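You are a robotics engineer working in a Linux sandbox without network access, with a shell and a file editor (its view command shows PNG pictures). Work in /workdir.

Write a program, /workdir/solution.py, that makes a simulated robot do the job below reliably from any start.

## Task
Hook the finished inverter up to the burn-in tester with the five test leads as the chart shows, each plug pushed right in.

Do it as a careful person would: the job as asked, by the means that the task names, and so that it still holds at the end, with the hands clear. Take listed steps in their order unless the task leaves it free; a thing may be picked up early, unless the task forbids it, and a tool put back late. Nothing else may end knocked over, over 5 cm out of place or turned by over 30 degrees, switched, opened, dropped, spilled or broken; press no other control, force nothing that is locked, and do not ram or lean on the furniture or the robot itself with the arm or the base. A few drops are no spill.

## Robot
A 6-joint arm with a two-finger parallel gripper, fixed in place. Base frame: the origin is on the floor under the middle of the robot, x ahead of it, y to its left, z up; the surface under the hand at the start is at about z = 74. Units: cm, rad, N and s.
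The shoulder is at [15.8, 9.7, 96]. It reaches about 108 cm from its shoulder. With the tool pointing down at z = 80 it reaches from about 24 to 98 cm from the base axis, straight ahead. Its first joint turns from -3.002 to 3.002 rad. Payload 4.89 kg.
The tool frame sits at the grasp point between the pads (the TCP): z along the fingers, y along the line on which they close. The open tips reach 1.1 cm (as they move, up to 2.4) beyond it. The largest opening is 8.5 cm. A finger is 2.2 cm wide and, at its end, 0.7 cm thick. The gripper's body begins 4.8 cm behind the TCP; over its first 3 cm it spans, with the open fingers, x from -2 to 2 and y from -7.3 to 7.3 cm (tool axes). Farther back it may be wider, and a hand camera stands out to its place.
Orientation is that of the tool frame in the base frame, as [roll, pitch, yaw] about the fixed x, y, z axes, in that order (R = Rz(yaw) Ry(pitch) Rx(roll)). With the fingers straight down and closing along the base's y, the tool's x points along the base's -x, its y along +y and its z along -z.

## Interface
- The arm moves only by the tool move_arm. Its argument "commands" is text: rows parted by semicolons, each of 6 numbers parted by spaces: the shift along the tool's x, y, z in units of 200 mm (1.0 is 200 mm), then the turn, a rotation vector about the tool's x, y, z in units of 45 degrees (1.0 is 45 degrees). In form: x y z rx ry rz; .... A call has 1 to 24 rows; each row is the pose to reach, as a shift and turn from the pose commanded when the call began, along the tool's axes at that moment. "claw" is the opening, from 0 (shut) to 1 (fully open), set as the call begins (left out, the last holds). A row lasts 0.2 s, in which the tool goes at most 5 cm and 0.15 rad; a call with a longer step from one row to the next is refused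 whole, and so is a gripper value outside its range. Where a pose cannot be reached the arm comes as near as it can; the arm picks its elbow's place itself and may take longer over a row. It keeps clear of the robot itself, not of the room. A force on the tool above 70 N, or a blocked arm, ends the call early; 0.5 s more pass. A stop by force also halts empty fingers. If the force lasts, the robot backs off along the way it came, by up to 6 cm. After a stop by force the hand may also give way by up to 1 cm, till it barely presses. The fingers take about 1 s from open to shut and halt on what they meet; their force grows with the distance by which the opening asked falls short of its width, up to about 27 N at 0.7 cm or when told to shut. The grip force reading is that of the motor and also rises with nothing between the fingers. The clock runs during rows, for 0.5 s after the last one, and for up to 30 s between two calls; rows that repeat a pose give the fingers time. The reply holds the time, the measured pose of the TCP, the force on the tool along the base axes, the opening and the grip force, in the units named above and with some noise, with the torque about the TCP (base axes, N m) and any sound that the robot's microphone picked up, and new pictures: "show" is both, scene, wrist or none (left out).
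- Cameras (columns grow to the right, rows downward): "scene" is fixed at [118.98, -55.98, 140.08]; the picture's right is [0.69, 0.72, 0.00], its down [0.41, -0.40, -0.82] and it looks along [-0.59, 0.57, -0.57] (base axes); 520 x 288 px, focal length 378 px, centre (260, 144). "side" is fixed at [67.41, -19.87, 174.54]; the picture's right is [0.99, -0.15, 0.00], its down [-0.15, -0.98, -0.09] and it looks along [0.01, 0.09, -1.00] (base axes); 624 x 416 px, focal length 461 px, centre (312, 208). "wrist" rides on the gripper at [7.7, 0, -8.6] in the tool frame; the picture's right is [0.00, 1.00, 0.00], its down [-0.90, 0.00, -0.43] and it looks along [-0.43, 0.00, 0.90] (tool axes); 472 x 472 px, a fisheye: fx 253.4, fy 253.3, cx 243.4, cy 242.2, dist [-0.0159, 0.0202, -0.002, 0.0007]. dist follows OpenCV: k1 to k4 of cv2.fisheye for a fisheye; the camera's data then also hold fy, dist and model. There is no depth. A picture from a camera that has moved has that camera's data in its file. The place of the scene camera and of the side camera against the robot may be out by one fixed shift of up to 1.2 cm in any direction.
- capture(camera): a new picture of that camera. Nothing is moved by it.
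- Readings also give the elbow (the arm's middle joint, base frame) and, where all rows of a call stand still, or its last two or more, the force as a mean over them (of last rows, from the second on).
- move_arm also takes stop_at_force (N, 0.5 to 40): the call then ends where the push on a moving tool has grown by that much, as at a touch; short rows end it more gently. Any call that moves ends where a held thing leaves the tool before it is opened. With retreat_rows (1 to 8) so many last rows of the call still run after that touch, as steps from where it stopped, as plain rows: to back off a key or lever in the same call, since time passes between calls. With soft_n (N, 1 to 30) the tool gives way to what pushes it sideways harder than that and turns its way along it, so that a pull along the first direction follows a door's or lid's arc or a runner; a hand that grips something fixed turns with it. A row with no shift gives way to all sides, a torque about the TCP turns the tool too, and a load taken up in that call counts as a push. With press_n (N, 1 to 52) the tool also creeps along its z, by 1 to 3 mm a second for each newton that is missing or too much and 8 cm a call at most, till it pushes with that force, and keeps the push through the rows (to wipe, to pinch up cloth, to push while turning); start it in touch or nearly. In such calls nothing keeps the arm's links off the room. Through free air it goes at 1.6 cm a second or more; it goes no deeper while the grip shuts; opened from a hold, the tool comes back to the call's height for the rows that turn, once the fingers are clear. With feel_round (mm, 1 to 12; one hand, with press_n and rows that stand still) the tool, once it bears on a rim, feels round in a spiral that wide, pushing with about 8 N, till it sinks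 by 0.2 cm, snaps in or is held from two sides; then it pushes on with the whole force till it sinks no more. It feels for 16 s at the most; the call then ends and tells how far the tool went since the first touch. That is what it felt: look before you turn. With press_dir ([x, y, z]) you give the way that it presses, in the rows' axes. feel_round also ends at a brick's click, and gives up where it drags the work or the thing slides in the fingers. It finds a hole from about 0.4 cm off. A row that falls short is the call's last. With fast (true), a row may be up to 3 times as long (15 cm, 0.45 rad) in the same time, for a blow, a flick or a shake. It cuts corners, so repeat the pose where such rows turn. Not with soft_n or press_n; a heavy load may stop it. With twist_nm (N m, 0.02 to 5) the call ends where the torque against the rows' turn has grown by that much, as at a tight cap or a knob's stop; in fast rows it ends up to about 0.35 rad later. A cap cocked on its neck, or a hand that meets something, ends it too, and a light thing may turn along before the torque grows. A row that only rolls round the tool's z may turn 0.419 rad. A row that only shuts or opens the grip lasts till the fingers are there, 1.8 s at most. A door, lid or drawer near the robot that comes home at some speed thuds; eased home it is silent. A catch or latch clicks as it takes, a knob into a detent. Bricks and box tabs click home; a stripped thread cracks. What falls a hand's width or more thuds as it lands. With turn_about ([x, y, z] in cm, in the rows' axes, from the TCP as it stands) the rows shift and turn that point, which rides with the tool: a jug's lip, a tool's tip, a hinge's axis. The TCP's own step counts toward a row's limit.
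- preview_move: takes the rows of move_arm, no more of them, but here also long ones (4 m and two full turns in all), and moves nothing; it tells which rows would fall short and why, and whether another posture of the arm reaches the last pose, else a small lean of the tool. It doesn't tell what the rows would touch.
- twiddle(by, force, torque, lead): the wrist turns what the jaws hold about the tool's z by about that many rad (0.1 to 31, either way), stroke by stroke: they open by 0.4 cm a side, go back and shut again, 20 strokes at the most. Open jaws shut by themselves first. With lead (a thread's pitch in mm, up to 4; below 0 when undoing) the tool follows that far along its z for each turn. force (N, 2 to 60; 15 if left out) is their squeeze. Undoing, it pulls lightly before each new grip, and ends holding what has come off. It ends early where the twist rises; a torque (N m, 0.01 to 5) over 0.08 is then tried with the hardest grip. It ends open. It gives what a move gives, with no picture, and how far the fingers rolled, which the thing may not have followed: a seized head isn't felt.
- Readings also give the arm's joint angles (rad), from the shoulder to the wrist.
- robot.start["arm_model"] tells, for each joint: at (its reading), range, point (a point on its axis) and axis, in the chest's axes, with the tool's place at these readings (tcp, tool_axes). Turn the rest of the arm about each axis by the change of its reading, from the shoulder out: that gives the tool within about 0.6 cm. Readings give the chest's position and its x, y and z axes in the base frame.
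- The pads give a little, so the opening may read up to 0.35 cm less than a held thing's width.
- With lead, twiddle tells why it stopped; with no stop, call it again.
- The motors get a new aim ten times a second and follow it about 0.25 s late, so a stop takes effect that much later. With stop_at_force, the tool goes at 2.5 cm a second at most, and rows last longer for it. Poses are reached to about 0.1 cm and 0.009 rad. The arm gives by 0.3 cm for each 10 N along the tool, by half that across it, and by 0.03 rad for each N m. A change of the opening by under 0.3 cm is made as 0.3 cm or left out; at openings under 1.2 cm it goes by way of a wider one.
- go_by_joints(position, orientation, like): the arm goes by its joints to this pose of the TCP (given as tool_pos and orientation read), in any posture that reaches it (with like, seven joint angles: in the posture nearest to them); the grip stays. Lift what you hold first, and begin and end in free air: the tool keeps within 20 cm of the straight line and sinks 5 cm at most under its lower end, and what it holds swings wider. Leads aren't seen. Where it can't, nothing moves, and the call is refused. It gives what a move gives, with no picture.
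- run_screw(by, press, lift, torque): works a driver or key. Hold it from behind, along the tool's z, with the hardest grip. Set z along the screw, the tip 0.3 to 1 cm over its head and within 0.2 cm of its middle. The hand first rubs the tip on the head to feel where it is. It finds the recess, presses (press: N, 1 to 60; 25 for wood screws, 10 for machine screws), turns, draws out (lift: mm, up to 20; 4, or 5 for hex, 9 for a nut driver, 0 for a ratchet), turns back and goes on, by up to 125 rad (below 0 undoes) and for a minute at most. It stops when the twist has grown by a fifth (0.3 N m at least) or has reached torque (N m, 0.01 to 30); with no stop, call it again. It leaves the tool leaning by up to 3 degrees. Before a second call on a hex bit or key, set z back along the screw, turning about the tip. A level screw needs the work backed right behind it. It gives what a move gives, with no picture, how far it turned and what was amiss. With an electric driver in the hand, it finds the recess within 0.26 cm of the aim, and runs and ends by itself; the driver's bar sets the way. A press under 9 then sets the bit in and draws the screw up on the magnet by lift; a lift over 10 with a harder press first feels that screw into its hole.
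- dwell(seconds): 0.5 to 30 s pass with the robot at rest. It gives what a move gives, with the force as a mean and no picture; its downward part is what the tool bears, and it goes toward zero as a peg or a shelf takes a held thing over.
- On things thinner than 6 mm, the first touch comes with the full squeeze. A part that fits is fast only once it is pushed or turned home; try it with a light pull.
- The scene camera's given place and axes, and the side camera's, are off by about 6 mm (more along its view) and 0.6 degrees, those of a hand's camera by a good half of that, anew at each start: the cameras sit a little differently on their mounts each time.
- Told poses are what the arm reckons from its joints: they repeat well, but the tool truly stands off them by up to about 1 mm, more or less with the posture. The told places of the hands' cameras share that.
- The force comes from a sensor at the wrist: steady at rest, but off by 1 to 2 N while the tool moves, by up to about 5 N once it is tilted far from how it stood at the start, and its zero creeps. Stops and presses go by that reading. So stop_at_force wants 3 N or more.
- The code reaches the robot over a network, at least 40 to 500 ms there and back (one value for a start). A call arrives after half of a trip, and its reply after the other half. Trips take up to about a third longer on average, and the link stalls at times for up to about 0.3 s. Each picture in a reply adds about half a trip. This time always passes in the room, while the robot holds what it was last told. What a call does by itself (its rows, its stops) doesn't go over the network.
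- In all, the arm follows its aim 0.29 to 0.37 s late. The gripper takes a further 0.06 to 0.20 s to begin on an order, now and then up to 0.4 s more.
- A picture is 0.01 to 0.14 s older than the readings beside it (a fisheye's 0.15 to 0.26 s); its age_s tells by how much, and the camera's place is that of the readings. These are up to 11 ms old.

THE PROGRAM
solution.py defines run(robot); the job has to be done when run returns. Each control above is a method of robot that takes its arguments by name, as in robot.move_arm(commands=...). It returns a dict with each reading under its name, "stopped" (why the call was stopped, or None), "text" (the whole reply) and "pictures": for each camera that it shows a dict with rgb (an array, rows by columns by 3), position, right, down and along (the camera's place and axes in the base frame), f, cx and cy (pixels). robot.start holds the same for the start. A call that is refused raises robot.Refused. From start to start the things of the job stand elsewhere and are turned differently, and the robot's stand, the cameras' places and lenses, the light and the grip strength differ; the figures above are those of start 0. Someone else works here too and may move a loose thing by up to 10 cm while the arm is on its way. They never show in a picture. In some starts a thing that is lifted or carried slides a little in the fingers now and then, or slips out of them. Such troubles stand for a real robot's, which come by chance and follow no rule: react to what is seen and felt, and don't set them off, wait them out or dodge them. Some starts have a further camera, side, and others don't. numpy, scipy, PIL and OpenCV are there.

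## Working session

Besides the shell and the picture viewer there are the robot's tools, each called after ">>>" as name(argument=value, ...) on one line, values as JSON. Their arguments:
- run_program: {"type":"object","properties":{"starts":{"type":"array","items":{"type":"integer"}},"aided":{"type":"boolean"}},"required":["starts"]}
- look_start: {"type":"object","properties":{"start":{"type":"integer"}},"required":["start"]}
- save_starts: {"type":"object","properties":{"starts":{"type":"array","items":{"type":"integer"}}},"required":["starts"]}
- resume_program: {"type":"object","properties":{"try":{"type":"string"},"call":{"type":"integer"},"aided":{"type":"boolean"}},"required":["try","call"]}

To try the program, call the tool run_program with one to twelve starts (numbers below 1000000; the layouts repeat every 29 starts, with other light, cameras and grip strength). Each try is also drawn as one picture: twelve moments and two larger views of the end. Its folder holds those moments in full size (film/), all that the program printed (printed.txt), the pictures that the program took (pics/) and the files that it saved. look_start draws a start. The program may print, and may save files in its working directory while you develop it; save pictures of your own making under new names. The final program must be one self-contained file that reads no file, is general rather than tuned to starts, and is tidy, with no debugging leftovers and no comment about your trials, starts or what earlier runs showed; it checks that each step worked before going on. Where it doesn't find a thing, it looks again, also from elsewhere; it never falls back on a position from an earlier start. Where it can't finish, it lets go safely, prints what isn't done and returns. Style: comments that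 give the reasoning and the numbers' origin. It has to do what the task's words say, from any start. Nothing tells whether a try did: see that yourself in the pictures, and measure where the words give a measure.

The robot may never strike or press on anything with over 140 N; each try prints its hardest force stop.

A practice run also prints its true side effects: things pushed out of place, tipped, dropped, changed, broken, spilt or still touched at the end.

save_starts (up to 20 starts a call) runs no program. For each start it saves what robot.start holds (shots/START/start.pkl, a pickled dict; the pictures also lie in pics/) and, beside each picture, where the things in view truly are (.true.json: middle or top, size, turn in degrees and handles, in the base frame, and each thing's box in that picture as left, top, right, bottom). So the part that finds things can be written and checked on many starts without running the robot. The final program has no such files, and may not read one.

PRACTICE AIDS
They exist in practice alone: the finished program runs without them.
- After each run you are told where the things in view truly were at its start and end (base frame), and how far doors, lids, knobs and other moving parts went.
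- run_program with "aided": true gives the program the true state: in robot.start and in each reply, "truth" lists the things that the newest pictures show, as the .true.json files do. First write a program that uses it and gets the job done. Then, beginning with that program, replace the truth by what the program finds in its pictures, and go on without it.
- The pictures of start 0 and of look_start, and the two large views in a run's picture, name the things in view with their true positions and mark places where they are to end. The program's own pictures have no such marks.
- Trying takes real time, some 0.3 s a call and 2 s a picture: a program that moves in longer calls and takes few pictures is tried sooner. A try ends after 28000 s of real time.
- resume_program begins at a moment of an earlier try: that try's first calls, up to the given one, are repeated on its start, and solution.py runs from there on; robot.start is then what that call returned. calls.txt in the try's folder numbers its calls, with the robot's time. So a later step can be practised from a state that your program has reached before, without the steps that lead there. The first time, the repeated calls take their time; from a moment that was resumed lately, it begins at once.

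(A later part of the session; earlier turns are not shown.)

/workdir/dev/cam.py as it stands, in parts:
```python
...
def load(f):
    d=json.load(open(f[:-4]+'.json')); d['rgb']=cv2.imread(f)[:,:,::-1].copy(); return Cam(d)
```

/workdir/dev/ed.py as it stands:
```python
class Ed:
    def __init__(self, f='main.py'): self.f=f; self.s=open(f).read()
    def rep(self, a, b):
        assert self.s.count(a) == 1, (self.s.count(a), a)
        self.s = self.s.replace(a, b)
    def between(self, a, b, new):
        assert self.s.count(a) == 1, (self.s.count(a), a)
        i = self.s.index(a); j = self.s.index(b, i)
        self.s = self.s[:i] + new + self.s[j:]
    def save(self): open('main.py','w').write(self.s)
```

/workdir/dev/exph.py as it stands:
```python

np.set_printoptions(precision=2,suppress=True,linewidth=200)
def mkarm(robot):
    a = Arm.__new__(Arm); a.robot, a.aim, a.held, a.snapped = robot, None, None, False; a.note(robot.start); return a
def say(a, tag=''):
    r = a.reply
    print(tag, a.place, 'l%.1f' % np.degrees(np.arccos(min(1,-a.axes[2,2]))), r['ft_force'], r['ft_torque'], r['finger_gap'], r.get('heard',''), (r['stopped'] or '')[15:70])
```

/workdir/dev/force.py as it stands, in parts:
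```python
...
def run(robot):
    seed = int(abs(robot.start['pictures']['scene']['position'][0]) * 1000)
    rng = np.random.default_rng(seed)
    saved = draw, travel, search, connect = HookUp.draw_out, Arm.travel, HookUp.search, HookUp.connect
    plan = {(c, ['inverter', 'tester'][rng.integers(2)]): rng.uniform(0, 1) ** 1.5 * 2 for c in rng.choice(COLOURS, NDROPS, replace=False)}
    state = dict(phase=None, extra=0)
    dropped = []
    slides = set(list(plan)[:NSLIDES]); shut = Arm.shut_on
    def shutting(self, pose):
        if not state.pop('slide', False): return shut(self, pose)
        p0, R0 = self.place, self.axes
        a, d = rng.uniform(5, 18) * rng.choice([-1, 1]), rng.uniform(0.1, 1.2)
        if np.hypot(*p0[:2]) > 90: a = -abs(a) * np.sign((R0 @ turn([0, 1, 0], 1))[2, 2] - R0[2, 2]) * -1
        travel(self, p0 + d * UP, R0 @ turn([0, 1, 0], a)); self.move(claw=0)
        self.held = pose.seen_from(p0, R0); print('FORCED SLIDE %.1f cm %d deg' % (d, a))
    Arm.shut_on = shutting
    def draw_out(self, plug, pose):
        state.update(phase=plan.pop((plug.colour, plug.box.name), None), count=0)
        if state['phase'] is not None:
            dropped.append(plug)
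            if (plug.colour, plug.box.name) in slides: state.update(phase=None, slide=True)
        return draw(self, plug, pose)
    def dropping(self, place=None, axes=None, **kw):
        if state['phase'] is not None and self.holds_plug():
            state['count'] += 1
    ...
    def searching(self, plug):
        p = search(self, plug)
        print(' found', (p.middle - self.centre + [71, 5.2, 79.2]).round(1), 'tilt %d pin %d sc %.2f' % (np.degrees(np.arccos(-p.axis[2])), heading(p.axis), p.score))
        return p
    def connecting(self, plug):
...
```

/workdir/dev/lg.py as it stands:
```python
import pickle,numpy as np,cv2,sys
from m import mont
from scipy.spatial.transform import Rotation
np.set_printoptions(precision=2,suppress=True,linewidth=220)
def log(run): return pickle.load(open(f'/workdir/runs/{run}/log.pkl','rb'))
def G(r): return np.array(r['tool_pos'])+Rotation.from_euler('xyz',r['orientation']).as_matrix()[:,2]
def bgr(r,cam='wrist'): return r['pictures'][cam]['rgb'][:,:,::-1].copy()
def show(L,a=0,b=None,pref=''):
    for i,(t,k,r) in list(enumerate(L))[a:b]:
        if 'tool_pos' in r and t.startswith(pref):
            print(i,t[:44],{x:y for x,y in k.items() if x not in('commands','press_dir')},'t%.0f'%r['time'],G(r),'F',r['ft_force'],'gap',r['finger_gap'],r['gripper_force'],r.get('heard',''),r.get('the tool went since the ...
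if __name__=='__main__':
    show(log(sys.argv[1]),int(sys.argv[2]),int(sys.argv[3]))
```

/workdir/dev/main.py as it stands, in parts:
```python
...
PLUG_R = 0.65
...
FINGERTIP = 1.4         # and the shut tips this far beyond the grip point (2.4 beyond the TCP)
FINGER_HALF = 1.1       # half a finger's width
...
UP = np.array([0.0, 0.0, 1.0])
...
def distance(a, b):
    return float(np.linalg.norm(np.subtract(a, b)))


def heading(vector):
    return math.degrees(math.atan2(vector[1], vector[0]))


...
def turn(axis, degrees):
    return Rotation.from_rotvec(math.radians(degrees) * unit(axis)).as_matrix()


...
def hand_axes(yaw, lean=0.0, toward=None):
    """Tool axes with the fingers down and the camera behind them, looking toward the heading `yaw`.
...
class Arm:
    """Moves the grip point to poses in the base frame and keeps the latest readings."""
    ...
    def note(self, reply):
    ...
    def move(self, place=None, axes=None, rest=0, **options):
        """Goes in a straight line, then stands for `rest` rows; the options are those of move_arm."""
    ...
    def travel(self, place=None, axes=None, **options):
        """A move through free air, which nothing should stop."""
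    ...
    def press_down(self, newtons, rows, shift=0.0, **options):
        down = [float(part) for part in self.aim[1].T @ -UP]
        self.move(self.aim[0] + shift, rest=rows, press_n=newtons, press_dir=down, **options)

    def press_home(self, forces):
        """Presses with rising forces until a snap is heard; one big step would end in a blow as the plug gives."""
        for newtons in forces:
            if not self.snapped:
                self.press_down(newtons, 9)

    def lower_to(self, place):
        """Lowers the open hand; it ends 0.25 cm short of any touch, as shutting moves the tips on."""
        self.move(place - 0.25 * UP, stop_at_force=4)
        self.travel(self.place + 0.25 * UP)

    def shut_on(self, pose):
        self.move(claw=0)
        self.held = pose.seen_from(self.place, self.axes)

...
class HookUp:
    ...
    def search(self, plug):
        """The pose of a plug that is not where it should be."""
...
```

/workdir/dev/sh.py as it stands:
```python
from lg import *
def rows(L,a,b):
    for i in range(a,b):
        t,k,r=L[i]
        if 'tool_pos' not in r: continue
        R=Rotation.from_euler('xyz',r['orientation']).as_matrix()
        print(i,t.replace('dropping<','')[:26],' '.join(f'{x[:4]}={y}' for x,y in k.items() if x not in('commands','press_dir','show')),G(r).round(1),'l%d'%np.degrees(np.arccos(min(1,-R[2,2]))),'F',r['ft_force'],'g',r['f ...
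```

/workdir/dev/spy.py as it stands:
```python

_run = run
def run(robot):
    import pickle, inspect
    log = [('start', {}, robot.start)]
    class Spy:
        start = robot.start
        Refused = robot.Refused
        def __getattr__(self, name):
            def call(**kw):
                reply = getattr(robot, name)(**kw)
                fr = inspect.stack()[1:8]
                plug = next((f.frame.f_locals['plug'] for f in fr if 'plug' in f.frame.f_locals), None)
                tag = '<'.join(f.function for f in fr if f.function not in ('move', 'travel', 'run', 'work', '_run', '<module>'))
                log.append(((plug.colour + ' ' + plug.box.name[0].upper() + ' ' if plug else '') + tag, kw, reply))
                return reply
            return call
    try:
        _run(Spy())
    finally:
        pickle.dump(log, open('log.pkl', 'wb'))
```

>>> resume_program(try="019_start308", call=78)

```text
start 308: the program ran to its end; ended at 177 s after 4 calls; force stops 0; side effects: bt brown inverter plug is still touched; picture: runs/027_start308/film.png
truly, at the start (base frame, cm): red test lead middle [74.0, -4.7, 75.1]; red plug middle [53.5, -4.8, 76.9], turned 0.0 degrees; red plug middle [94.5, -4.8, 76.9], turned 180.0 degrees; black test lead middle [74.0, -1.9, 75.0]; black plug middle [50.9, -2.1, 76.9], turned 0.0 degrees; black plug middle [97.1, -2.1, 76.9], turned 180.0 degrees; brown test lead middle [74.0, 0.7, 75.1]; brown plug middle [53.5, 0.6, 76.9], turned 0.0 degrees; brown plug middle [94.5, 0.6, 76.9], turned 180.0 degrees; blue test lead middle [74.0, 3.5, 75.0]; blue plug middle [50.9, 3.3, 76.9], turned 0.0 degrees; blue plug middle [97.1, 3.3, 76.9], turned -180.0 degrees; green test lead middle [74.0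, 6.1, 75.1]; green plug middle [53.5, 6.0, 76.9], turned 0.0 degrees; green plug middle [94.5, 6.0, 76.9], turned 180.0 degrees; door lever middle [13.9, 47.2, 102.1], turned to -0.0 degrees (shut 0.0, open 40.0)
truly, at the end (base frame, cm): red test lead middle [74.0, -4.7, 75.1]; red plug middle [53.5, -4.8, 76.9], turned 0.0 degrees; red plug middle [94.5, -4.8, 76.9], turned 180.0 degrees; black test lead middle [74.0, -1.9, 75.0]; black plug middle [50.9, -2.1, 76.9], turned -1.0 degrees; black plug middle [97.1, -2.1, 76.9], turned 180.0 degrees; brown test lead middle [75.1, 2.7, 76.1]; brown plug middle [61.3, 13.2, 81.1], turned -70.0 degrees; brown plug middle [94.5, 0.6, 76.9], turned -178.0 degrees; blue test lead middle [75.6, 2.9, 76.5]; blue plug middle [65.5, 13.6, 79.9], turned -72.0 degrees; blue plug middle [84.8, 13.6, 79.9], turned -109.0 degrees; green test lead middle [74.4, 5.1, 76.4]; green plug middle [69.7, 13.6, 79.9], turned -72.0 degrees; green plug middle [79.5, 13.6, 79.9], turned -109.0 degrees; finished inverter middle [60.5, 16.6, 76.6], turned 0.0 degrees
truly, parts that move: door lever turns from 0 (shut) to 40 (open) degrees: -0 at the start, -0 to -0 on the way, -0 at the end
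start [61.02 13.68 82.91] l3.4 [0.9, -0.1, -0.8] [0.04, 0.07, 0.02] 1.25  10: it sank and bears again, or is held from two sides;
[ 0.06  0.02 -1.  ] [-0.34  0.94 -0.  ]
[ 0.06  0.02 -1.  ] [61.01 13.69 82.91] l3.5 [1.4, -1.3, 12.7] [-0.03, 0.07, 0.01] 1.25  
[ 0.06  0.02 -1.  ] [61.01 13.69 82.9 ] l3.5 [0.8, -1.2, 15.2] [-0.05, 0.09, 0.0] 1.25  
[ 0.06  0.02 -1.  ] [61.01 13.7  82.9 ] l3.5 [0.8, -1.3, 15.1] [-0.05, 0.09, -0.01] 1.25  
 [60.99 13.74 82.87] l3.7 [-3.3, -1.0, 28.6] [-0.2, 0.12, 0.0] 1.25
```

```bash
cd /workdir/dev; cat > exp.py <<'E'
def run(robot):
    a = mkarm(robot); say(a,'start')
    R0 = hand_axes(heading(-a.axes[:,0])); pivot = np.array([61.25,13.62,79.0])
    rel = a.axes.T @ (a.place - pivot)
    for ang in (0,5,-5,10,-10,15,-15,0):
        R = R0 @ turn([0,1,0], ang)
        a.move(pivot + R @ rel, R); say(a, ('turned', ang))
        z = a.place[2]
        a.press_down(12, 5); say(a, '   pressed')
        if z - a.place[2] > 0.4: break
    a.press_home([30]); say(a)
E
cat main.py exph.py exp.py > ../solution.py
```

```text
(no output)
```

>>> resume_program(try="019_start308", call=78)

```text
start 308: the program ran to its end; ended at 191 s after 17 calls; force stops 0; side effects: bt brown inverter plug is still touched; picture: runs/028_start308/film.png
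truly, at the start (base frame, cm): red test lead middle [74.0, -4.7, 75.1]; red plug middle [53.5, -4.8, 76.9], turned 0.0 degrees; red plug middle [94.5, -4.8, 76.9], turned 180.0 degrees; black test lead middle [74.0, -1.9, 75.0]; black plug middle [50.9, -2.1, 76.9], turned 0.0 degrees; black plug middle [97.1, -2.1, 76.9], turned 180.0 degrees; brown test lead middle [74.0, 0.7, 75.1]; brown plug middle [53.5, 0.6, 76.9], turned 0.0 degrees; brown plug middle [94.5, 0.6, 76.9], turned 180.0 degrees; blue test lead middle [74.0, 3.5, 75.0]; blue plug middle [50.9, 3.3, 76.9], turned 0.0 degrees; blue plug middle [97.1, 3.3, 76.9], turned -180.0 degrees; green test lead middle [74.0, 6.1, 75.1]; green plug middle [53.5, 6.0, 76.9], turned 0.0 degrees; green plug middle [94.5, 6.0, 76.9], turned 180.0 degrees; door lever middle [13.9, 47.2, 102.1], turned to -0.0 degrees (shut 0.0, open 40.0)
truly, at the end (base frame, cm): red test lead middle [74.0, -4.7, 75.1]; red plug middle [53.5, -4.8, 76.9], turned 0.0 degrees; red plug middle [94.5, -4.8, 76.9], turned 180.0 degrees; black test lead middle [74.0, -1.9, 75.0]; black plug middle [50.9, -2.1, 76.9], turned -1.0 degrees; black plug middle [97.1, -2.1, 76.9], turned 180.0 degrees; brown test lead middle [75.1, 2.7, 76.0]; brown plug middle [61.3, 13.6, 79.9], turned -69.0 degrees; brown plug middle [94.5, 0.6, 76.9], turned -177.0 degrees; blue test lead middle [75.6, 2.9, 76.5]; blue plug middle [65.5, 13.6, 79.9], turned -72.0 degrees; blue plug middle [84.8, 13.6, 79.9], turned -109.0 degrees; green test lead middle [74.4, 5.0, 76.5]; green plug middle [69.7, 13.6, 79.9], turned -72.0 degrees; green plug middle [79.5, 13.6, 79.9], turned -109.0 degrees; finished inverter middle [60.5, 16.6, 76.6], turned 0.0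 degrees
truly, parts that move: door lever turns from 0 (shut) to 40 (open) degrees: -0 at the start, -0 to -0 on the way, -0 at the end
start [61.02 13.68 82.91] l3.4 [0.9, -0.1, -0.8] [0.04, 0.07, 0.02] 1.25  10: it sank and bears again, or is held from two sides;
('turned', 0) [61.16 13.78 82.94] l0.2 [-0.9, 0.1, 0.4] [-0.06, -0.02, 0.08] 1.25  
   pressed [61.18 13.77 82.94] l0.2 [-4.1, 1.9, 11.8] [0.03, 0.17, 0.08] 1.25  
('turned', 5) [61.23 13.59 82.95] l5.3 [-6.4, 6.6, 12.2] [0.03, -0.02, 0.08] 1.25  
   pressed [61.26 13.57 82.95] l5.6 [-5.4, 6.1, 12.1] [0.1, 0.08, 0.09] 1.25  
('turned', -5) [61.19 14.   82.81] l4.6 [-4.9, 1.7, 8.6] [0.19, 0.26, -0.03] 1.25  
   pressed [61.17 14.   82.8 ] l4.8 [-4.1, 2.3, 12.0] [0.18, 0.23, 0.0] 1.25  
('turned', 10) [61.34 13.55 82.84] l10.8 [-11.5, 17.6, 13.1] [0.22, 0.11, 0.02] 1.25  
   pressed [61.35 13.54 82.84] l11.1 [-11.7, 18.6, 11.5] [0.33, 0.16, 0.03] 1.25  
('turned', -10) [61.17 13.92 82.59] l10.3 [-1.9, 3.4, 3.4] [0.19, 0.11, -0.01] 1.25  
   pressed [61.17 13.92 82.55] l10.5 [-4.6, 4.6, 11.1] [0.18, 0.17, -0.01] 1.25  
('turned', 15) [61.37 13.37 82.53] l15.4 [-11.7, 20.7, 7.6] [0.34, 0.06, -0.01] 1.25  
   pressed [61.37 13.36 82.52] l15.6 [-12.7, 21.2, 12.9] [0.38, 0.12, 0.0] 1.25  
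('turned', -15) [61.15 14.06 82.31] l15.7 [-2.1, 1.2, -0.3] [0.21, 0.3, -0.08] 1.25  
   pressed [61.15 14.07 82.31] l16.0 [-4.6, 0.0, 10.3] [0.08, 0.39, -0.09] 1.25  
('turned', 0) [61.3  13.56 82.24] l0.6 [-0.2, -4.4, -4.2] [-0.24, -0.01, 0.0] 1.25  
   pressed [61.29 13.64 81.85] l0.5 [-3.4, -1.6, 11.3] [-0.13, 0.08, 0.01] 1.25  
 [61.29 13.69 80.76] l0.4 [-7.2, -3.0, 19.5] [-0.04, 0.19, 0.02] 1.25 snap
```

```bash
cd /workdir/dev; python - <<'E'
from sh import *
L=log('019_start300')
i=next(i for i,x in enumerate(L) if x[1].get('feel_round')); rows(L,i-6,i+3)
E
cat > exp.py <<'E'
def run(robot):
    a = mkarm(robot); say(a,'start')
    R0 = a.axes.copy(); mouth = np.r_[a.place[:2], 79.2]; rel = np.array([0,0,-3.8])
    for axis in ([0,1,0],[1,0,0]):
      for ang in (14,-12,10,-8,6,-5,4,-3,2,0):
        R = R0 @ turn(axis, ang)
        a.move(mouth + R @ rel + 0.8*UP, R, rest=1)
        a.move(mouth + R @ rel - 1.0*UP, R, stop_at_force=4); z = a.place[2] - (R @ rel)[2] - 79.2; f=a.reply['ft_force']
        a.press_down(10, 7); z2 = a.place[2] - (R @ rel)[2] - 79.2
        print(axis, ang, 'touch %.2f pressed %.2f' % (z, z2), R.T @ a.reply['ft_force'], a.reply.get('heard',''))
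        if a.snapped: return
        a.move(mouth + R @ rel + 0.8*UP, R)
E
cat main.py exph.py exp.py > ../solution.py
```

```text
17 green I lower_to<draw_out<  [53.5  5.9 78.3] l0 F [-0.3, 0.1, -0.3] g 2.91 0.0  
18 green I shut_on<draw_out<c claw=0 [53.5  5.9 78.3] l0 F [-0.4, -0.1, -0.4] g 1.25 44.7  
19 green I draw_out<connect<c  [53.4  5.9 80.7] l0 F [-0.4, -0.5, -0.7] g 1.25 44.5  
20 green I draw_out<connect<c  [58.4  6.  87.5] l0 F [-0.6, -0.5, -0.6] g 1.25 44.3  
21 green I look<hover<push_in  [69.6 13.6 87.5] l0 F [-1.3, -0.2, -0.5] g 1.25 45.2  
22 green I push_in<connect<co stop=5 [69.7 13.6 82.5] l0 F [-0.4, -0.1, -3.0] g 1.25 44.5  2: the force on the tool 
23 green I press_down<push_in pres=14 feel=4 [69.7 13.6 81.7] l0 F [-0.8, -1.2, -0.1] g 1.25 45.1  10: it sank and bears aga
24 green I press_down<press_h pres=30 [69.7 13.6 81.2] l0 F [-8.0, -1.1, 28.3] g 1.25 45.2 snap 
25 green I push_in<connect<co claw=0.35 [69.7 13.6 81.2] l0 F [-0.7, -1.1, -0.9] g 3.01 0.0  
```

>>> resume_program(try="019_start300", call=21)

```text
start 300: the program ran to its end; ended at 166 s after 80 calls; force stops 0; side effects: bt green inverter plug is still touched; picture: runs/029_start300/film.png
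truly, at the start (base frame, cm): red test lead middle [74.0, -4.7, 75.1]; red plug middle [53.5, -4.8, 76.9], turned 0.0 degrees; red plug middle [94.5, -4.8, 76.9], turned 180.0 degrees; black test lead middle [74.0, -2.0, 75.0]; black plug middle [50.9, -2.1, 76.9], turned 0.0 degrees; black plug middle [97.1, -2.1, 76.9], turned 180.0 degrees; brown test lead middle [74.0, 0.7, 75.1]; brown plug middle [53.5, 0.6, 76.9], turned 0.0 degrees; brown plug middle [94.5, 0.6, 76.9], turned 180.0 degrees; blue test lead middle [74.0, 3.4, 75.0]; blue plug middle [50.9, 3.3, 76.9], turned 0.0 degrees; blue plug middle [97.1, 3.3, 76.9], turned 180.0 degrees; green test lead middle [74.0, 6.1, 75.1]; green plug middle [53.5, 6.0, 76.9], turned 0.0 degrees; green plug middle [94.5, 6.0, 76.9], turned 180.0 degrees; light switch rocker middle [50.0, 43.3, 119.3], turned to 7.0 degrees (shut -7.0, open 7.0)
truly, at the end (base frame, cm): red test lead middle [74.0, -4.7, 75.1]; red plug middle [53.5, -4.8, 76.9], turned 0.0 degrees; red plug middle [94.5, -4.8, 76.9], turned 180.0 degrees; black test lead middle [74.0, -2.0, 75.0]; black plug middle [50.9, -2.1, 76.9], turned 0.0 degrees; black plug middle [97.1, -2.1, 76.9], turned 180.0 degrees; brown test lead middle [74.0, 0.7, 75.1]; brown plug middle [53.5, 0.6, 76.9], turned 0.0 degrees; brown plug middle [94.5, 0.6, 76.9], turned 180.0 degrees; blue test lead middle [74.0, 3.4, 75.0]; blue plug middle [50.9, 3.3, 76.9], turned 0.0 degrees; blue plug middle [97.1, 3.3, 76.9], turned 180.0 degrees; green test lead middle [76.7, 5.9, 76.7]; green plug middle [69.6, 13.6, 82.0], turned -69.0 degrees; green plug middle [94.5, 6.0, 76.9], turned 175.0 degrees; finished inverter middle [60.5, 16.5, 76.6], turned 0.0 degrees
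truly, parts that move: light switch rocker turns from -7 (shut) to 7 (open) degrees: 7 at the start, 7 to 7 on the way, 7 at the end
start [69.58 13.59 87.53] l0.1 [-1.3, -0.2, -0.5] [0.03, -0.18, -0.01] 1.25  
[0, 1, 0] 14 touch -0.43 pressed -0.44 [  3.31  -0.68 -10.41] 
[0, 1, 0] -12 touch -0.20 pressed -0.44 [-4.26 -2.91 -9.94] 
[0, 1, 0] 10 touch -0.50 pressed -0.50 [ 3.69 -2.   -9.2 ] 
[0, 1, 0] -8 touch -0.52 pressed -0.52 [-0.61 -2.17 -9.51] 
[0, 1, 0] 6 touch -0.60 pressed -0.68 [ 2.35 -3.73 -8.91] 
[0, 1, 0] -5 touch -0.42 pressed -0.58 [ -3.09  -2.41 -10.27] 
[0, 1, 0] 4 touch -0.66 pressed -0.97 [ 4.74 -2.62 -9.2 ] 
[0, 1, 0] -3 touch -0.63 pressed -0.75 [-1.71 -0.76 -9.62] 
[0, 1, 0] 2 touch -0.78 pressed -1.19 [ 1.22 -3.5  -9.47] 
[0, 1, 0] 0 touch -0.74 pressed -1.24 [ 1.42 -4.05 -9.41] 
[1, 0, 0] 14 touch -0.37 pressed -0.37 [ 1.39 -4.07 -9.29] 
[1, 0, 0] -12 touch -0.41 pressed -0.41 [  1.45   2.34 -10.34] 
[1, 0, 0] 10 touch -0.46 pressed -0.46 [ 0.   -7.61 -8.82] 
[1, 0, 0] -8 touch -0.44 pressed -0.44 [ 0.33 -1.59 -9.21] 
[1, 0, 0] 6 touch -0.53 pressed -0.54 [-1.81 -6.63 -8.66] 
[1, 0, 0] -5 touch -0.54 pressed -0.54 [  0.34  -3.13 -10.32] 
[1, 0, 0] 4 touch -0.58 pressed -0.58 [-0.56 -6.82 -9.06] 
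[1, 0, 0] -3 touch -0.46 pressed -0.65 [-2.2  -2.45 -9.55] 
[1, 0, 0] 2 touch -0.64 pressed -0.76 [ -0.3   -7.54 -11.16] 
[1, 0, 0] 0 touch -0.78 pressed -1.21 [ 1.52 -4.33 -9.31]
```

```bash
cd /workdir/dev; cat > exp.py <<'E'
def run(robot):
    a = mkarm(robot); say(a,'start')
    R0 = a.axes.copy(); mouth = np.array([69.7,13.6,83.0])
    for ax in (0,1):
      out=[]
      for d in (0.7,-0.7,0.5,-0.5,0.4,-0.4,0.3,-0.3,0.2,-0.2,0.1,-0.1):
        p = mouth + d*R0[:,ax]
        a.move(p + 0.5*UP, R0, rest=1); q=a.place.copy(); t=a.reply['time']
        a.move(p - 1.0*UP, R0, stop_at_force=4); z = a.place[2]-83
        a.press_down(8, 4); z2 = a.place[2]-83
        print(ax, '%.2f'%((q-mouth)@R0[:,ax]), 'touch %.2f pressed %.2f moved %.2f' % (z, z2, (a.place-q)@R0[:,ax]), R0.T @ a.reply['ft_force'], R0.T @ a.reply['ft_torque'], a.reply.get('heard',''))
        if a.snapped: return
        a.move([*a.place[:2], 83.5], R0)
E
cat main.py exph.py exp.py > ../solution.py
```

```text
(no output)
```

>>> resume_program(try="019_start300", call=21)

```text
start 300: the program ran to its end; ended at 165 s after 96 calls; force stops 0; side effects: bt green inverter plug is still touched; picture: runs/030_start300/film.png
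truly, at the start (base frame, cm): red test lead middle [74.0, -4.7, 75.1]; red plug middle [53.5, -4.8, 76.9], turned 0.0 degrees; red plug middle [94.5, -4.8, 76.9], turned 180.0 degrees; black test lead middle [74.0, -2.0, 75.0]; black plug middle [50.9, -2.1, 76.9], turned 0.0 degrees; black plug middle [97.1, -2.1, 76.9], turned 180.0 degrees; brown test lead middle [74.0, 0.7, 75.1]; brown plug middle [53.5, 0.6, 76.9], turned 0.0 degrees; brown plug middle [94.5, 0.6, 76.9], turned 180.0 degrees; blue test lead middle [74.0, 3.4, 75.0]; blue plug middle [50.9, 3.3, 76.9], turned 0.0 degrees; blue plug middle [97.1, 3.3, 76.9], turned 180.0 degrees; green test lead middle [74.0, 6.1, 75.1]; green plug middle [53.5, 6.0, 76.9], turned 0.0 degrees; green plug middle [94.5, 6.0, 76.9], turned 180.0 degrees; light switch rocker middle [50.0, 43.3, 119.3], turned to 7.0 degrees (shut -7.0, open 7.0)
truly, at the end (base frame, cm): red test lead middle [74.0, -4.7, 75.1]; red plug middle [53.5, -4.8, 76.9], turned 0.0 degrees; red plug middle [94.5, -4.8, 76.9], turned 180.0 degrees; black test lead middle [74.0, -2.0, 75.0]; black plug middle [50.9, -2.1, 76.9], turned 0.0 degrees; black plug middle [97.1, -2.1, 76.9], turned 180.0 degrees; brown test lead middle [74.0, 0.7, 75.1]; brown plug middle [53.5, 0.6, 76.9], turned 0.0 degrees; brown plug middle [94.5, 0.6, 76.9], turned 180.0 degrees; blue test lead middle [74.0, 3.4, 75.0]; blue plug middle [50.9, 3.3, 76.9], turned 0.0 degrees; blue plug middle [97.1, 3.3, 76.9], turned 180.0 degrees; green test lead middle [76.6, 6.4, 76.4]; green plug middle [69.7, 13.6, 82.2], turned -69.0 degrees; green plug middle [94.5, 6.0, 76.9], turned -180.0 degrees; finished inverter middle [60.5, 16.6, 76.6], turned 0.0 degrees
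truly, parts that move: light switch rocker turns from -7 (shut) to 7 (open) degrees: 7 at the start, 7 to 7 on the way, 7 at the end
start [69.58 13.59 87.53] l0.1 [-1.3, -0.2, -0.5] [0.03, -0.18, -0.01] 1.25  
0 0.71 touch 0.03 pressed 0.03 moved -0.01 [ 0.26 -1.82 -6.4 ] [ 0.01  0.07 -0.01] 
0 -0.70 touch 0.04 pressed 0.04 moved -0.02 [ 0.05 -2.1  -8.5 ] [ 0.04  0.13 -0.01] 
0 0.51 touch 0.03 pressed 0.03 moved -0.00 [ 0.2 -2.8 -8.4] [-0.04  0.07  0.  ] 
0 -0.51 touch 0.03 pressed 0.02 moved -0.01 [ 0.95 -1.66 -7.  ] [ 0.05 -0.04 -0.02] 
0 0.38 touch 0.00 pressed 0.00 moved 0.02 [-0.03 -2.46 -7.3 ] [-0.1   0.09  0.01] 
0 -0.42 touch 0.00 pressed 0.00 moved 0.02 [-0.12 -1.96 -6.7 ] [-0.    0.09  0.  ] 
0 0.30 touch 0.00 pressed 0.00 moved -0.02 [ 0.42 -1.97 -6.4 ] [-0.02  0.02  0.01] 
0 -0.29 touch -0.03 pressed -0.03 moved -0.00 [ 0.47 -2.38 -7.3 ] [-0.07  0.02  0.  ] 
0 0.14 touch -0.26 pressed -0.64 moved -0.13 [-2.96 -4.63 -6.31] [ 0.08 -0.21  0.02] 
0 -0.20 touch -0.11 pressed -0.69 moved 0.06 [ 4.32 -3.81 -7.01] [-0.07  0.01  0.  ] 
0 0.16 touch -0.05 pressed -0.05 moved -0.01 [ 0.34 -1.46 -7.6 ] [0.02 0.05 0.  ] 
0 -0.13 touch -0.69 pressed -1.07 moved 0.03 [ 0.63 -3.39 -4.21] [-0.01 -0.04 -0.01] 
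1 0.69 touch -0.06 pressed -0.06 moved 0.05 [ 0.02 -2.33 -6.7 ] [-0.06  0.07 -0.01] 
1 -0.72 touch -0.08 pressed -0.08 moved -0.02 [ 0.54 -2.56 -8.9 ] [-0.02  0.05 -0.01] 
1 0.45 touch -0.04 pressed -0.07 moved 0.05 [ 1.16 -3.08 -8.5 ] [-0.06 -0.04 -0.01] 
1 -0.54 touch -0.08 pressed -0.08 moved -0.01 [ 0.53 -2.25 -6.6 ] [-0.05  0.   -0.01] 
1 0.41 touch -0.10 pressed -0.10 moved -0.02 [ 0.17 -2.7  -6.6 ] [-0.05  0.05  0.01] 
1 -0.44 touch -0.11 pressed -0.11 moved 0.00 [ 0.7  -1.86 -6.8 ] [ 0.01 -0.03 -0.01] 
1 0.33 touch -0.12 pressed -0.12 moved -0.00 [ 0.62 -2.21 -7.3 ] [-0.04 -0.   -0.  ] 
1 -0.29 touch -0.12 pressed -0.12 moved -0.02 [ 0.4  -2.19 -7.2 ] [-0.04  0.05  0.  ] 
1 0.20 touch -0.12 pressed -0.12 moved -0.00 [ 0.88 -2.32 -9.7 ] [ 0.04 -0.01 -0.  ] 
1 -0.23 touch -0.28 pressed -0.75 moved 0.11 [-1.64  2.38 -5.9 ] [-0.26 -0.11 -0.  ] 
1 0.13 touch -0.15 pressed -0.15 moved 0.02 [-0.17 -2.09 -6.3 ] [-0.02  0.12  0.01] 
1 -0.12 touch -0.76 pressed -1.30 moved 0.03 [ 0.32 -1.69 -4.2 ] [-0.09 -0.    0.01]
```

```bash
cd /workdir/dev; cat > t18.py <<'E'
from sh import *
import glob,os
for p in sorted(glob.glob('/workdir/runs/%s*/log.pkl'%sys.argv[1])):
    run=os.path.basename(os.path.dirname(p)); L=log(run)
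    for i,(t,k,r) in enumerate(L):
        if k.get('feel_round')==4:
            R=Rotation.from_euler('xyz',r['orientation']).as_matrix(); lean=-R[2,2]<.8
            if lean:
                s=next(n for n in range(i,0,-1) if L[n][1].get('claw')==0); Rs=Rotation.from_euler('xyz',L[s][2]['orientation']).as_matrix()
                ok=any('snap' in str(L[n][2].get('heard')) for n in range(i,min(len(L),i+9)))
                u=R[:,2]*[1,1,0]; u/=np.linalg.norm(u); v=R[:,1]
                h,a,b=G(L[i-2][2]),G(L[i-1][2]),G(r)
                low=G(L[s][2])[2]-1.4*-Rs[2,2]-1.1*abs(Rs[2,0])
                print(run[-3:],i,t[:7],'pick l%2d'%np.degrees(np.arccos(-Rs[2,2])),'low %.2f'%low,'T' if L[s-2][2]['stopped'] else '-','g',L[s][2]['finger_gap'],'%2d'%L[s][2]['gripper_force'],'in l%d'%np.degrees(np.arccos(-R[2,2])),'x%d'%a[0],'touch %.2f'%(h[2]-4.5-a[2]),'du %.2f dv %.2f dz %.2f'%((b-a)@u,(b-a)@v,(a-b)[2]),'%2ds'%(r['time']-L[i-1][2]['time']),'S' if r['stopped'] else '-','OK' if ok else '--')
E
python t18.py 01[78]
```

```text
211 174 black I pick l15 low 79.70 - g 1.23 36 in l58 x56 touch -0.04 du -0.05 dv -0.35 dz 0.36  5s S --
211 196 black I pick l14 low 79.76 - g 1.23 37 in l63 x56 touch 0.73 du -0.06 dv -0.01 dz 0.85  7s S OK
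211 236 red T p pick l28 low 76.35 T g 1.28 36 in l63 x78 touch 0.59 du 0.25 dv 0.06 dz 0.71  7s S OK
215 95 blue T  pick l14 low 79.54 - g 1.29 34 in l64 x84 touch -0.02 du -0.07 dv -0.04 dz 1.31  5s S OK
215 195 brown T pick l24 low 79.41 T g 1.23 34 in l67 x89 touch -0.15 du -0.02 dv -0.17 dz 1.06  6s S OK
215 279 red I p pick l15 low 79.74 - g 1.29 34 in l61 x53 touch 0.11 du -0.29 dv -0.38 dz 0.68 14s S --
220 158 brown T pick l28 low 79.41 - g 1.29 30 in l53 x94 touch -0.16 du 0.22 dv 0.38 dz 0.39 17s - --
222 107 blue T  pick l26 low 79.35 T g 1.28 39 in l65 x84 touch 0.61 du -0.07 dv -0.01 dz 0.81  4s S OK
222 165 brown T pick l15 low 79.63 - g 1.28 40 in l53 x90 touch -0.17 du 0.52 dv -0.57 dz 1.75 15s S --
223 67 green T pick l27 low 79.82 - g 1.25 38 in l70 x73 touch 0.12 du -1.08 dv -0.17 dz 2.81 14s S --
223 94 green T pick l14 low 79.75 - g 1.27 38 in l59 x74 touch 0.60 du -0.37 dv 0.06 dz 1.23  9s S OK
224 244 green I pick l15 low 79.73 - g 1.23 39 in l58 x74 touch 0.04 du -0.19 dv 0.05 dz 1.34  5s S OK
224 297 blue T  pick l28 low 79.34 T g 1.27 38 in l41 x90 touch -0.49 du 0.62 dv 0.23 dz 1.04  8s S --
225 73 green T pick l15 low 79.82 - g 1.28 34 in l64 x79 touch -0.03 du -0.09 dv 0.05 dz 1.23  4s S OK
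225 121 blue I  pick l28 low 79.40 - g 1.28 33 in l66 x66 touch 0.05 du -0.03 dv -0.06 dz 1.90  6s S OK
226 73 green T pick l27 low 79.47 - g 1.28 26 in l62 x84 touch 0.21 du 0.00 dv -0.02 dz 0.32 17s - --
226 103 green T pick l14 low 79.87 - g 1.24 27 in l55 x84 touch 0.61 du -0.35 dv -0.04 dz 0.73  8s S OK
226 176 blue I  pick l27 low 79.44 - g 1.28 27 in l65 x70 touch 0.19 du -0.19 dv 0.11 dz 1.25  8s S OK
226 246 brown T pick l28 low 79.47 - g 1.28 26 in l61 x95 touch 0.12 du -0.12 dv -0.10 dz 0.95  3s S OK
213 81 green I pick l28 low 79.35 - g 1.27 35 in l53 x69 touch -0.04 du -0.24 dv -0.24 dz 1.44  6s S OK
213 164 blue I  pick l27 low 79.32 T g 1.27 35 in l63 x64 touch 0.69 du -0.02 dv -0.02 dz 1.14  4s S OK
213 285 red I p pick l28 low 79.34 T g 1.27 35 in l67 x52 touch -0.14 du 0.06 dv -0.11 dz 1.51  7s S OK
215 143 brown T pick l28 low 79.44 - g 1.23 34 in l63 x90 touch 0.68 du -0.09 dv 0.04 dz 0.82  4s S OK
215 230 red I p pick l27 low 79.45 - g 1.23 34 in l62 x52 touch 0.16 du -0.16 dv -0.20 dz 0.21  3s S --
215 252 red I p pick l27 low 79.39 - g 1.29 34 in l62 x52 touch 0.21 du -0.05 dv 0.36 dz 0.22  6s S --
215 274 red I p pick l28 low 79.46 - g 1.23 35 in l65 x52 touch 0.74 du -0.24 dv 0.02 dz 0.87  4s S OK
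220 90 blue T  pick l27 low 79.32 T g 1.29 31 in l63 x89 touch 0.17 du 0.04 dv 0.25 dz 0.92 13s S OK
220 208 brown T pick l28 low 79.41 - g 1.26 30 in l61 x94 touch 0.19 du 0.16 dv 0.27 dz 0.40  9s S --
220 230 brown T pick l27 low 79.43 - g 1.29 30 in l54 x95 touch 0.24 du -0.17 dv 0.25 dz 0.58 17s - --
220 260 brown T pick l27 low 79.42 - g 1.29 30 in l64 x94 touch 0.05 du 0.11 dv 0.28 dz 0.85 10s S --
220 327 black T pick l28 low 79.33 - g 1.29 30 in l62 x89 touch 0.05 du 0.46 dv 0.06 dz 0.20 17s - --
222 107 blue T  pick l25 low 79.45 T g 1.25 39 in l69 x84 touch -0.25 du -0.04 dv -0.04 dz 1.52  9s S OK
222 169 brown T pick l15 low 79.65 - g 1.25 40 in l57 x90 touch -0.18 du 0.31 dv -0.06 dz 0.63  6s S --
222 242 black T pick l27 low 79.35 T g 1.28 39 in l65 x84 touch 0.30 du -0.09 dv 0.04 dz 0.79  3s S OK
223 67 green T pick l28 low 79.63 - g 1.27 38 in l69 x73 touch -0.18 du -1.10 dv 0.18 dz 2.88 16s S --
223 94 green T pick l14 low 79.70 - g 1.27 39 in l60 x74 touch 0.35 du -0.13 dv 0.09 dz 1.46  4s S OK
223 132 blue I  pick l28 low 79.46 T g 1.25 38 in l63 x61 touch 0.69 du -0.14 dv -0.01 dz 0.96  3s S OK
223 260 black I pick l27 low 79.43 T g 1.27 38 in l64 x51 touch -0.01 du -0.20 dv 0.09 dz 1.42  6s S OK
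224 54 green I pick l28 low 79.37 - g 1.27 39 in l64 x74 touch 0.67 du -0.09 dv 0.05 dz 0.83  3s S OK
224 122 blue T  pick l27 low 79.34 T g 1.27 39 in l62 x89 touch 0.62 du -0.05 dv 0.02 dz 0.76  3s S OK
224 204 black I pick l28 low 79.43 T g 1.23 38 in l62 x63 touch 0.69 du -0.01 dv 0.11 dz 0.77  3s S OK
227 79 green I pick l28 low 79.41 - g 1.24 26 in l61 x69 touch 0.16 du 0.35 dv -0.15 dz 0.43  9s S --
227 115 green I pick l28 low 79.56 - g 1.28 26 in l50 x69 touch 0.07 du -0.06 dv 0.27 dz 0.69 17s S --
227 137 green I pick l28 low 79.96 - g 1.32 26 in l51 x69 touch 0.12 du -0.18 dv 0.21 dz 1.29 13s S OK
227 312 blue I  pick l27 low 79.70 T g 1.24 26 in l62 x64 touch 0.38 du -0.44 dv -0.21 dz 0.50 17s - --
227 342 blue I  pick l27 low 79.60 T g 1.24 27 in l62 x64 touch 0.11 du -0.11 dv -0.37 dz 0.31  4s S --
228 72 green T pick l15 low 79.78 - g 1.29 34 in l64 x84 touch 0.05 du 0.22 dv 0.15 dz 0.69 17s - --
228 103 green T pick l28 low 79.46 - g 1.29 34 in l64 x84 touch 0.66 du -0.07 dv 0.05 dz 0.84  3s S OK
228 163 blue I  pick l27 low 79.55 - g 1.21 34 in l61 x69 touch 0.01 du -0.07 dv -0.41 dz 0.22  4s S --
228 218 blue I  pick l28 low 79.46 T g 1.25 33 in l66 x69 touch 0.64 du -0.07 dv 0.00 dz 1.25  5s S OK
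```

```bash
cd /workdir/dev; python - <<'E'
from sh import *
import glob,os
A=[]
for p in sorted(glob.glob('/workdir/runs/019*/log.pkl')):
    run=os.path.basename(os.path.dirname(p)); L=log(run)
    for i,(t,k,r) in enumerate(L):
        if k.get('feel_round'):
            h,a,b=G(L[i-2][2]),G(L[i-1][2]),G(r)
            ok=any('snap' in str(L[n][2].get('heard')) for n in range(i,i+3))
            A.append((h[2]-4.5-b[2],a[2]-b[2],ok))
A=np.array(A); print(np.sort(A[A[:,2]>0,0]).round(1)); print(A[(A[:,0]<1.05)|(A[:,2]==0)])
E
```

```text
[0.7 0.9 1.2 1.2 1.2 1.2 1.2 1.2 1.2 1.2 1.2 1.2 1.2 1.3 1.3 1.3 1.3 1.3 1.3 1.3 1.3 1.3 1.3 1.3 1.3 1.3 1.3 1.3 1.3 1.3 1.3 1.3 1.3 1.3 1.3 1.3 1.3 1.3 1.3 1.3 1.3 1.3 1.3 1.3 1.3 1.3 1.3 1.3 1.3 1.3 1.3 1.4 1.4 1.4
 1.4 1.4 1.4 1.4 1.4 1.4 1.4 1.4 1.4 1.4 1.4 1.4 1.4 1.4 1.4 1.4 1.4 1.4 1.4 1.4 1.4 1.4 1.4 1.5 1.5 1.5 1.5 1.5 1.5 1.5 1.5 1.5 1.6 1.6 1.6 1.6 1.7 1.7 1.7 1.7 1.7 1.7 1.8 1.8 1.8 1.8 1.8 1.8 1.8 1.8 1.8 1.8 1.8 1.8
 1.8 1.8 1.8 1.8 1.8 1.8 1.9 1.9 1.9]
[[ 0.65  0.65  1.  ]
 [ 0.55  0.53  0.  ]
 [ 1.    1.17  0.  ]
 [-0.09  0.08  0.  ]
 [ 0.02  0.03  0.  ]
 [ 0.03  0.68  0.  ]
 [ 1.47  1.43  0.  ]
 [ 1.27  0.72  0.  ]
 [ 0.85  0.84  1.  ]]
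```

```bash
cd /workdir/dev; python - <<'E'
from ed import Ed
e=Ed()
e.between('''    def lower_to(self, place):''','''    def shut_on(''','''    def lower_to(self, place):
        """Lowers the open hand; it ends 0.1 cm short of any touch, as shutting moves the tips on."""
        self.move(place - 0.1 * UP, stop_at_force=4)
        self.travel(self.place + 0.1 * UP)

''')
e.between('''            # A pin enters 0.5 cm freely;''','''                self.arm.press_home(forces)''','''            if self.arm.stopped and (depth > 1.0 or self.rock_in(plug, grip)):
''')
e.rep('''            self.arm.press_down(14, 9, feel_round=spiral)       # too little to wedge a slanting pin
''','''            self.arm.press_down(LIGHT_PUSH, 9, feel_round=spiral)
''')
e.rep('''    def press_on_top(self''','''    def rock_in(self, plug, grip):
        """Tilts the hand about the pin until a plug that has turned between the pads sinks on; true if it did.

        A pin enters 0.5 cm at any slant, but under a light push it sinks to 1.3 cm only within 4 degrees.
        """
        pin = plug.socket - 0.5 * UP
        lever = self.arm.axes.T @ (self.arm.place - pin)
        for tilt in (0, -7, 7, -14, 14):
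            if self.arm.snapped or self.arm.held.lean - tilt < -MOST_LEAN - 7:
                continue
            axes = grip.axes @ turn([0, 1, 0], tilt)
            self.arm.travel(self.arm.place + 1.5 * UP)
            self.arm.travel(pin + axes @ lever + 1.5 * UP, axes, rest=1)
            self.arm.move(pin + axes @ lever - 1.0 * UP, stop_at_force=5)
            touch = self.arm.place[2]
            self.arm.press_down(LIGHT_PUSH, 7)
            if touch - self.arm.place[2] > 0.4:
                return True
        return self.arm.snapped

    def press_on_top(self''')
e.rep('''MOST_LEAN = 66 ''','''LIGHT_PUSH = 14         # N; enough for a straight pin to sink, too little to wedge a slanting one
MOST_LEAN = 66 ''')
e.rep('''            # The fingertips' lowest corner goes 0.5 cm under the spot, which is 0.15 over a plug's bed.
            place = spot - FINGERTIP * axes[:, 2] + (FINGER_HALF * abs(axes[2, 0]) - 0.5) * UP
''','''            # The fingertips' lowest corner goes down to the plug's bed, or the pads would barely reach its axis.
            place = spot - FINGERTIP * axes[:, 2] + (FINGER_HALF * abs(axes[2, 0]) - PLUG_R) * UP
''')
e.rep("for depth in (1.3, 0.8, 4.4)]","for depth in (1.3, 0.9, 4.4)]")
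e.rep("for lean in (0, 15, 28, -20)","for lean in (0, 13, 26, -20)")
e.rep('''            self.arm.lower_to(place - 0.2 * UP)
            got_down = self.arm.place[2] < place[2] + 0.6
''','''            self.arm.lower_to(place - 0.3 * UP)
            got_down = self.arm.place[2] < place[2] + 0.7
''')
e.save()
E
python - <<'E'
import sys; sys.path.insert(0,'/workdir/dev')
from main import *
# sign check: does a tilt about the tool's y by +t change the hand's lean by -t or +t?
R=hand_axes(0,-50); print(R[:,2], (R@turn([0,1,0],7))[:,2], hand_axes(0,-57)[:,2])
E
sed -n '/def push_in/,/def press_on_top/p' main.py
```

```text
[-0.76604444  0.         -0.64278761] [-0.83867057  0.         -0.54463904] [-0.83867057  0.         -0.54463904]
    def push_in(self, plug, forces):
        """Feels the pin into the socket, presses with rising forces until it snaps home, and lets go."""
        if not (self.arm.holds_plug() and self.can_go_in(self.arm.held)):
            raise Setback("it is held awkwardly and is first laid on its box")
        grip = self.upright_grip(plug)
        for spiral in (4, 8):
            self.hover(plug, grip)
            mouth = plug.socket - grip.tip      # the grip point when the pin is level with the panel
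            self.arm.snapped = False
            self.arm.move(mouth - 0.8 * UP, stop_at_force=5)
            if self.arm.place[2] > mouth[2] + 0.8:
                raise Setback("it has slid in the fingers")
            self.arm.press_down(LIGHT_PUSH, 9, feel_round=spiral)
            depth = mouth[2] - self.arm.place[2]
            if depth > PLUG_PIN + 0.6 or not self.arm.holds_plug():
                raise Setback("it gave way in the fingers")
            if self.arm.stopped and (depth > 1.0 or self.rock_in(plug, grip)):
                self.arm.press_home(forces)
                plug.home = self.arm.snapped
                self.arm.move(claw=CLAW)
                self.arm.rise_to(self.carry_z)
                return
            self.arm.rise_to(self.carry_z)
        raise Setback("the pin did not find the hole")

    def rock_in(self, plug, grip):
        """Tilts the hand about the pin until a plug that has turned between the pads sinks on; true if it did.

        A pin enters 0.5 cm at any slant, but under a light push it sinks to 1.3 cm only within 4 degrees.
        """
        pin = plug.socket - 0.5 * UP
        lever = self.arm.axes.T @ (self.arm.place - pin)
        for tilt in (0, -7, 7, -14, 14):
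            if self.arm.snapped or self.arm.held.lean - tilt < -MOST_LEAN - 7:
                continue
            axes = grip.axes @ turn([0, 1, 0], tilt)
            self.arm.travel(self.arm.place + 1.5 * UP)
            self.arm.travel(pin + axes @ lever + 1.5 * UP, axes, rest=1)
            self.arm.move(pin + axes @ lever - 1.0 * UP, stop_at_force=5)
            touch = self.arm.place[2]
            self.arm.press_down(LIGHT_PUSH, 7)
            if touch - self.arm.place[2] > 0.4:
                return True
        return self.arm.snapped

    def press_on_top(self, plug, aside=np.zeros(3)):
```

```bash
cd /workdir/dev; python - <<'E'
s=open('force.py').read()
s=s.replace("""heading(p.axis), p.score))
""","""heading(p.axis), p.score), end=' ')
        T = [np.array(t['middle']) for t in self.arm.reply.get('truth', []) if t['name'] == plug.colour + ' plug']
        print('err', (p.middle - min(T, key=lambda m: distance(m, p.middle))).round(2) if T else '')
""")
open('force.py','w').write(s)
E
ls ../shots | head -3; python - <<'E'
import json,glob
f=sorted(glob.glob('/workdir/shots/*/**/*wrist.true.json',recursive=True))[0]; d=json.load(open(f)); print(str(d)[:600])
E
cat main.py force.py spy.py > ../solution.py
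```

```text
0
1
10
{'time_s': 0.0, 'things': [{'name': 'red test lead', 'centre': [69.0, -14.7, 75.1], 'corners': [[50.0, -14.8, 77.1], [88.0, -14.8, 77.1], [88.0, -14.8, 77.1], [50.0, -14.8, 77.1]], 'top_z': 77.3, 'box': [261, 228, 274, 380]}, {'name': 'red plug', 'centre': [48.5, -14.8, 76.9], 'size': [1.3, 1.2, 5.0], 'yaw': 0.0, 'tilt': 0, 'foot_top_z': [74.4, 79.4], 'box': [268, 211, 279, 229]}, {'name': 'red plug', 'centre': [89.5, -14.8, 76.9], 'size': [1.3, 1.2, 5.0], 'yaw': 180.0, 'tilt': 0, 'foot_top_z': [74.4, 79.4], 'box': [258, 379, 265, 392]}, {'name': 'black test lead', 'centre': [69.0, -12.0, 75.0
```

```bash
cd /workdir/dev; python - <<'E'
s=open('force.py').read()
s=s.replace("""        T = [np.array(t['middle']) for t in self.arm.reply.get('truth', []) if t['name'] == plug.colour + ' plug']
        print('err', (p.middle - min(T, key=lambda m: distance(m, p.middle))).round(2) if T else '')
""","""        c = p.top + 2.5 * p.axis
        t = min((t for t in seen if t['name'] == plug.colour + ' plug'), key=lambda t: distance(t['centre'], c), default=None)
        print('err %s z %.1f tilt %s' % ((c - t['centre']).round(2), t['centre'][2], t.get('tilt')) if t else '')
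""")
s=s.replace("""        p = search(self, plug)
""","""        seen.clear(); p = search(self, plug)
""")
s=s.replace("""    dropped = []
""","""    dropped = []; seen = []; note = Arm.note
    def noting(self, reply):
        T = reply.get('truth') or []
        seen.extend(T['things'] if isinstance(T, dict) else T); note(self, reply)
    Arm.note = noting
""")
s=s.replace("Arm.shut_on = shut\n","Arm.shut_on = shut; Arm.note = note\n")
open('force.py','w').write(s)
E
tail -5 force.py; cat main.py force.py spy.py > ../solution.py; python -c "import ast;ast.parse(open('/workdir/solution.py').read())"
```

```text
    HookUp.draw_out, Arm.travel, HookUp.search, HookUp.connect = draw_out, dropping, searching, connecting
    try: _plain(robot)
    except _Done: pass
    finally: HookUp.draw_out, Arm.travel, HookUp.search, HookUp.connect = saved; Arm.shut_on = shut; Arm.note = note
NDROPS, NSLIDES, EXTRA = 3, 2, 9
```

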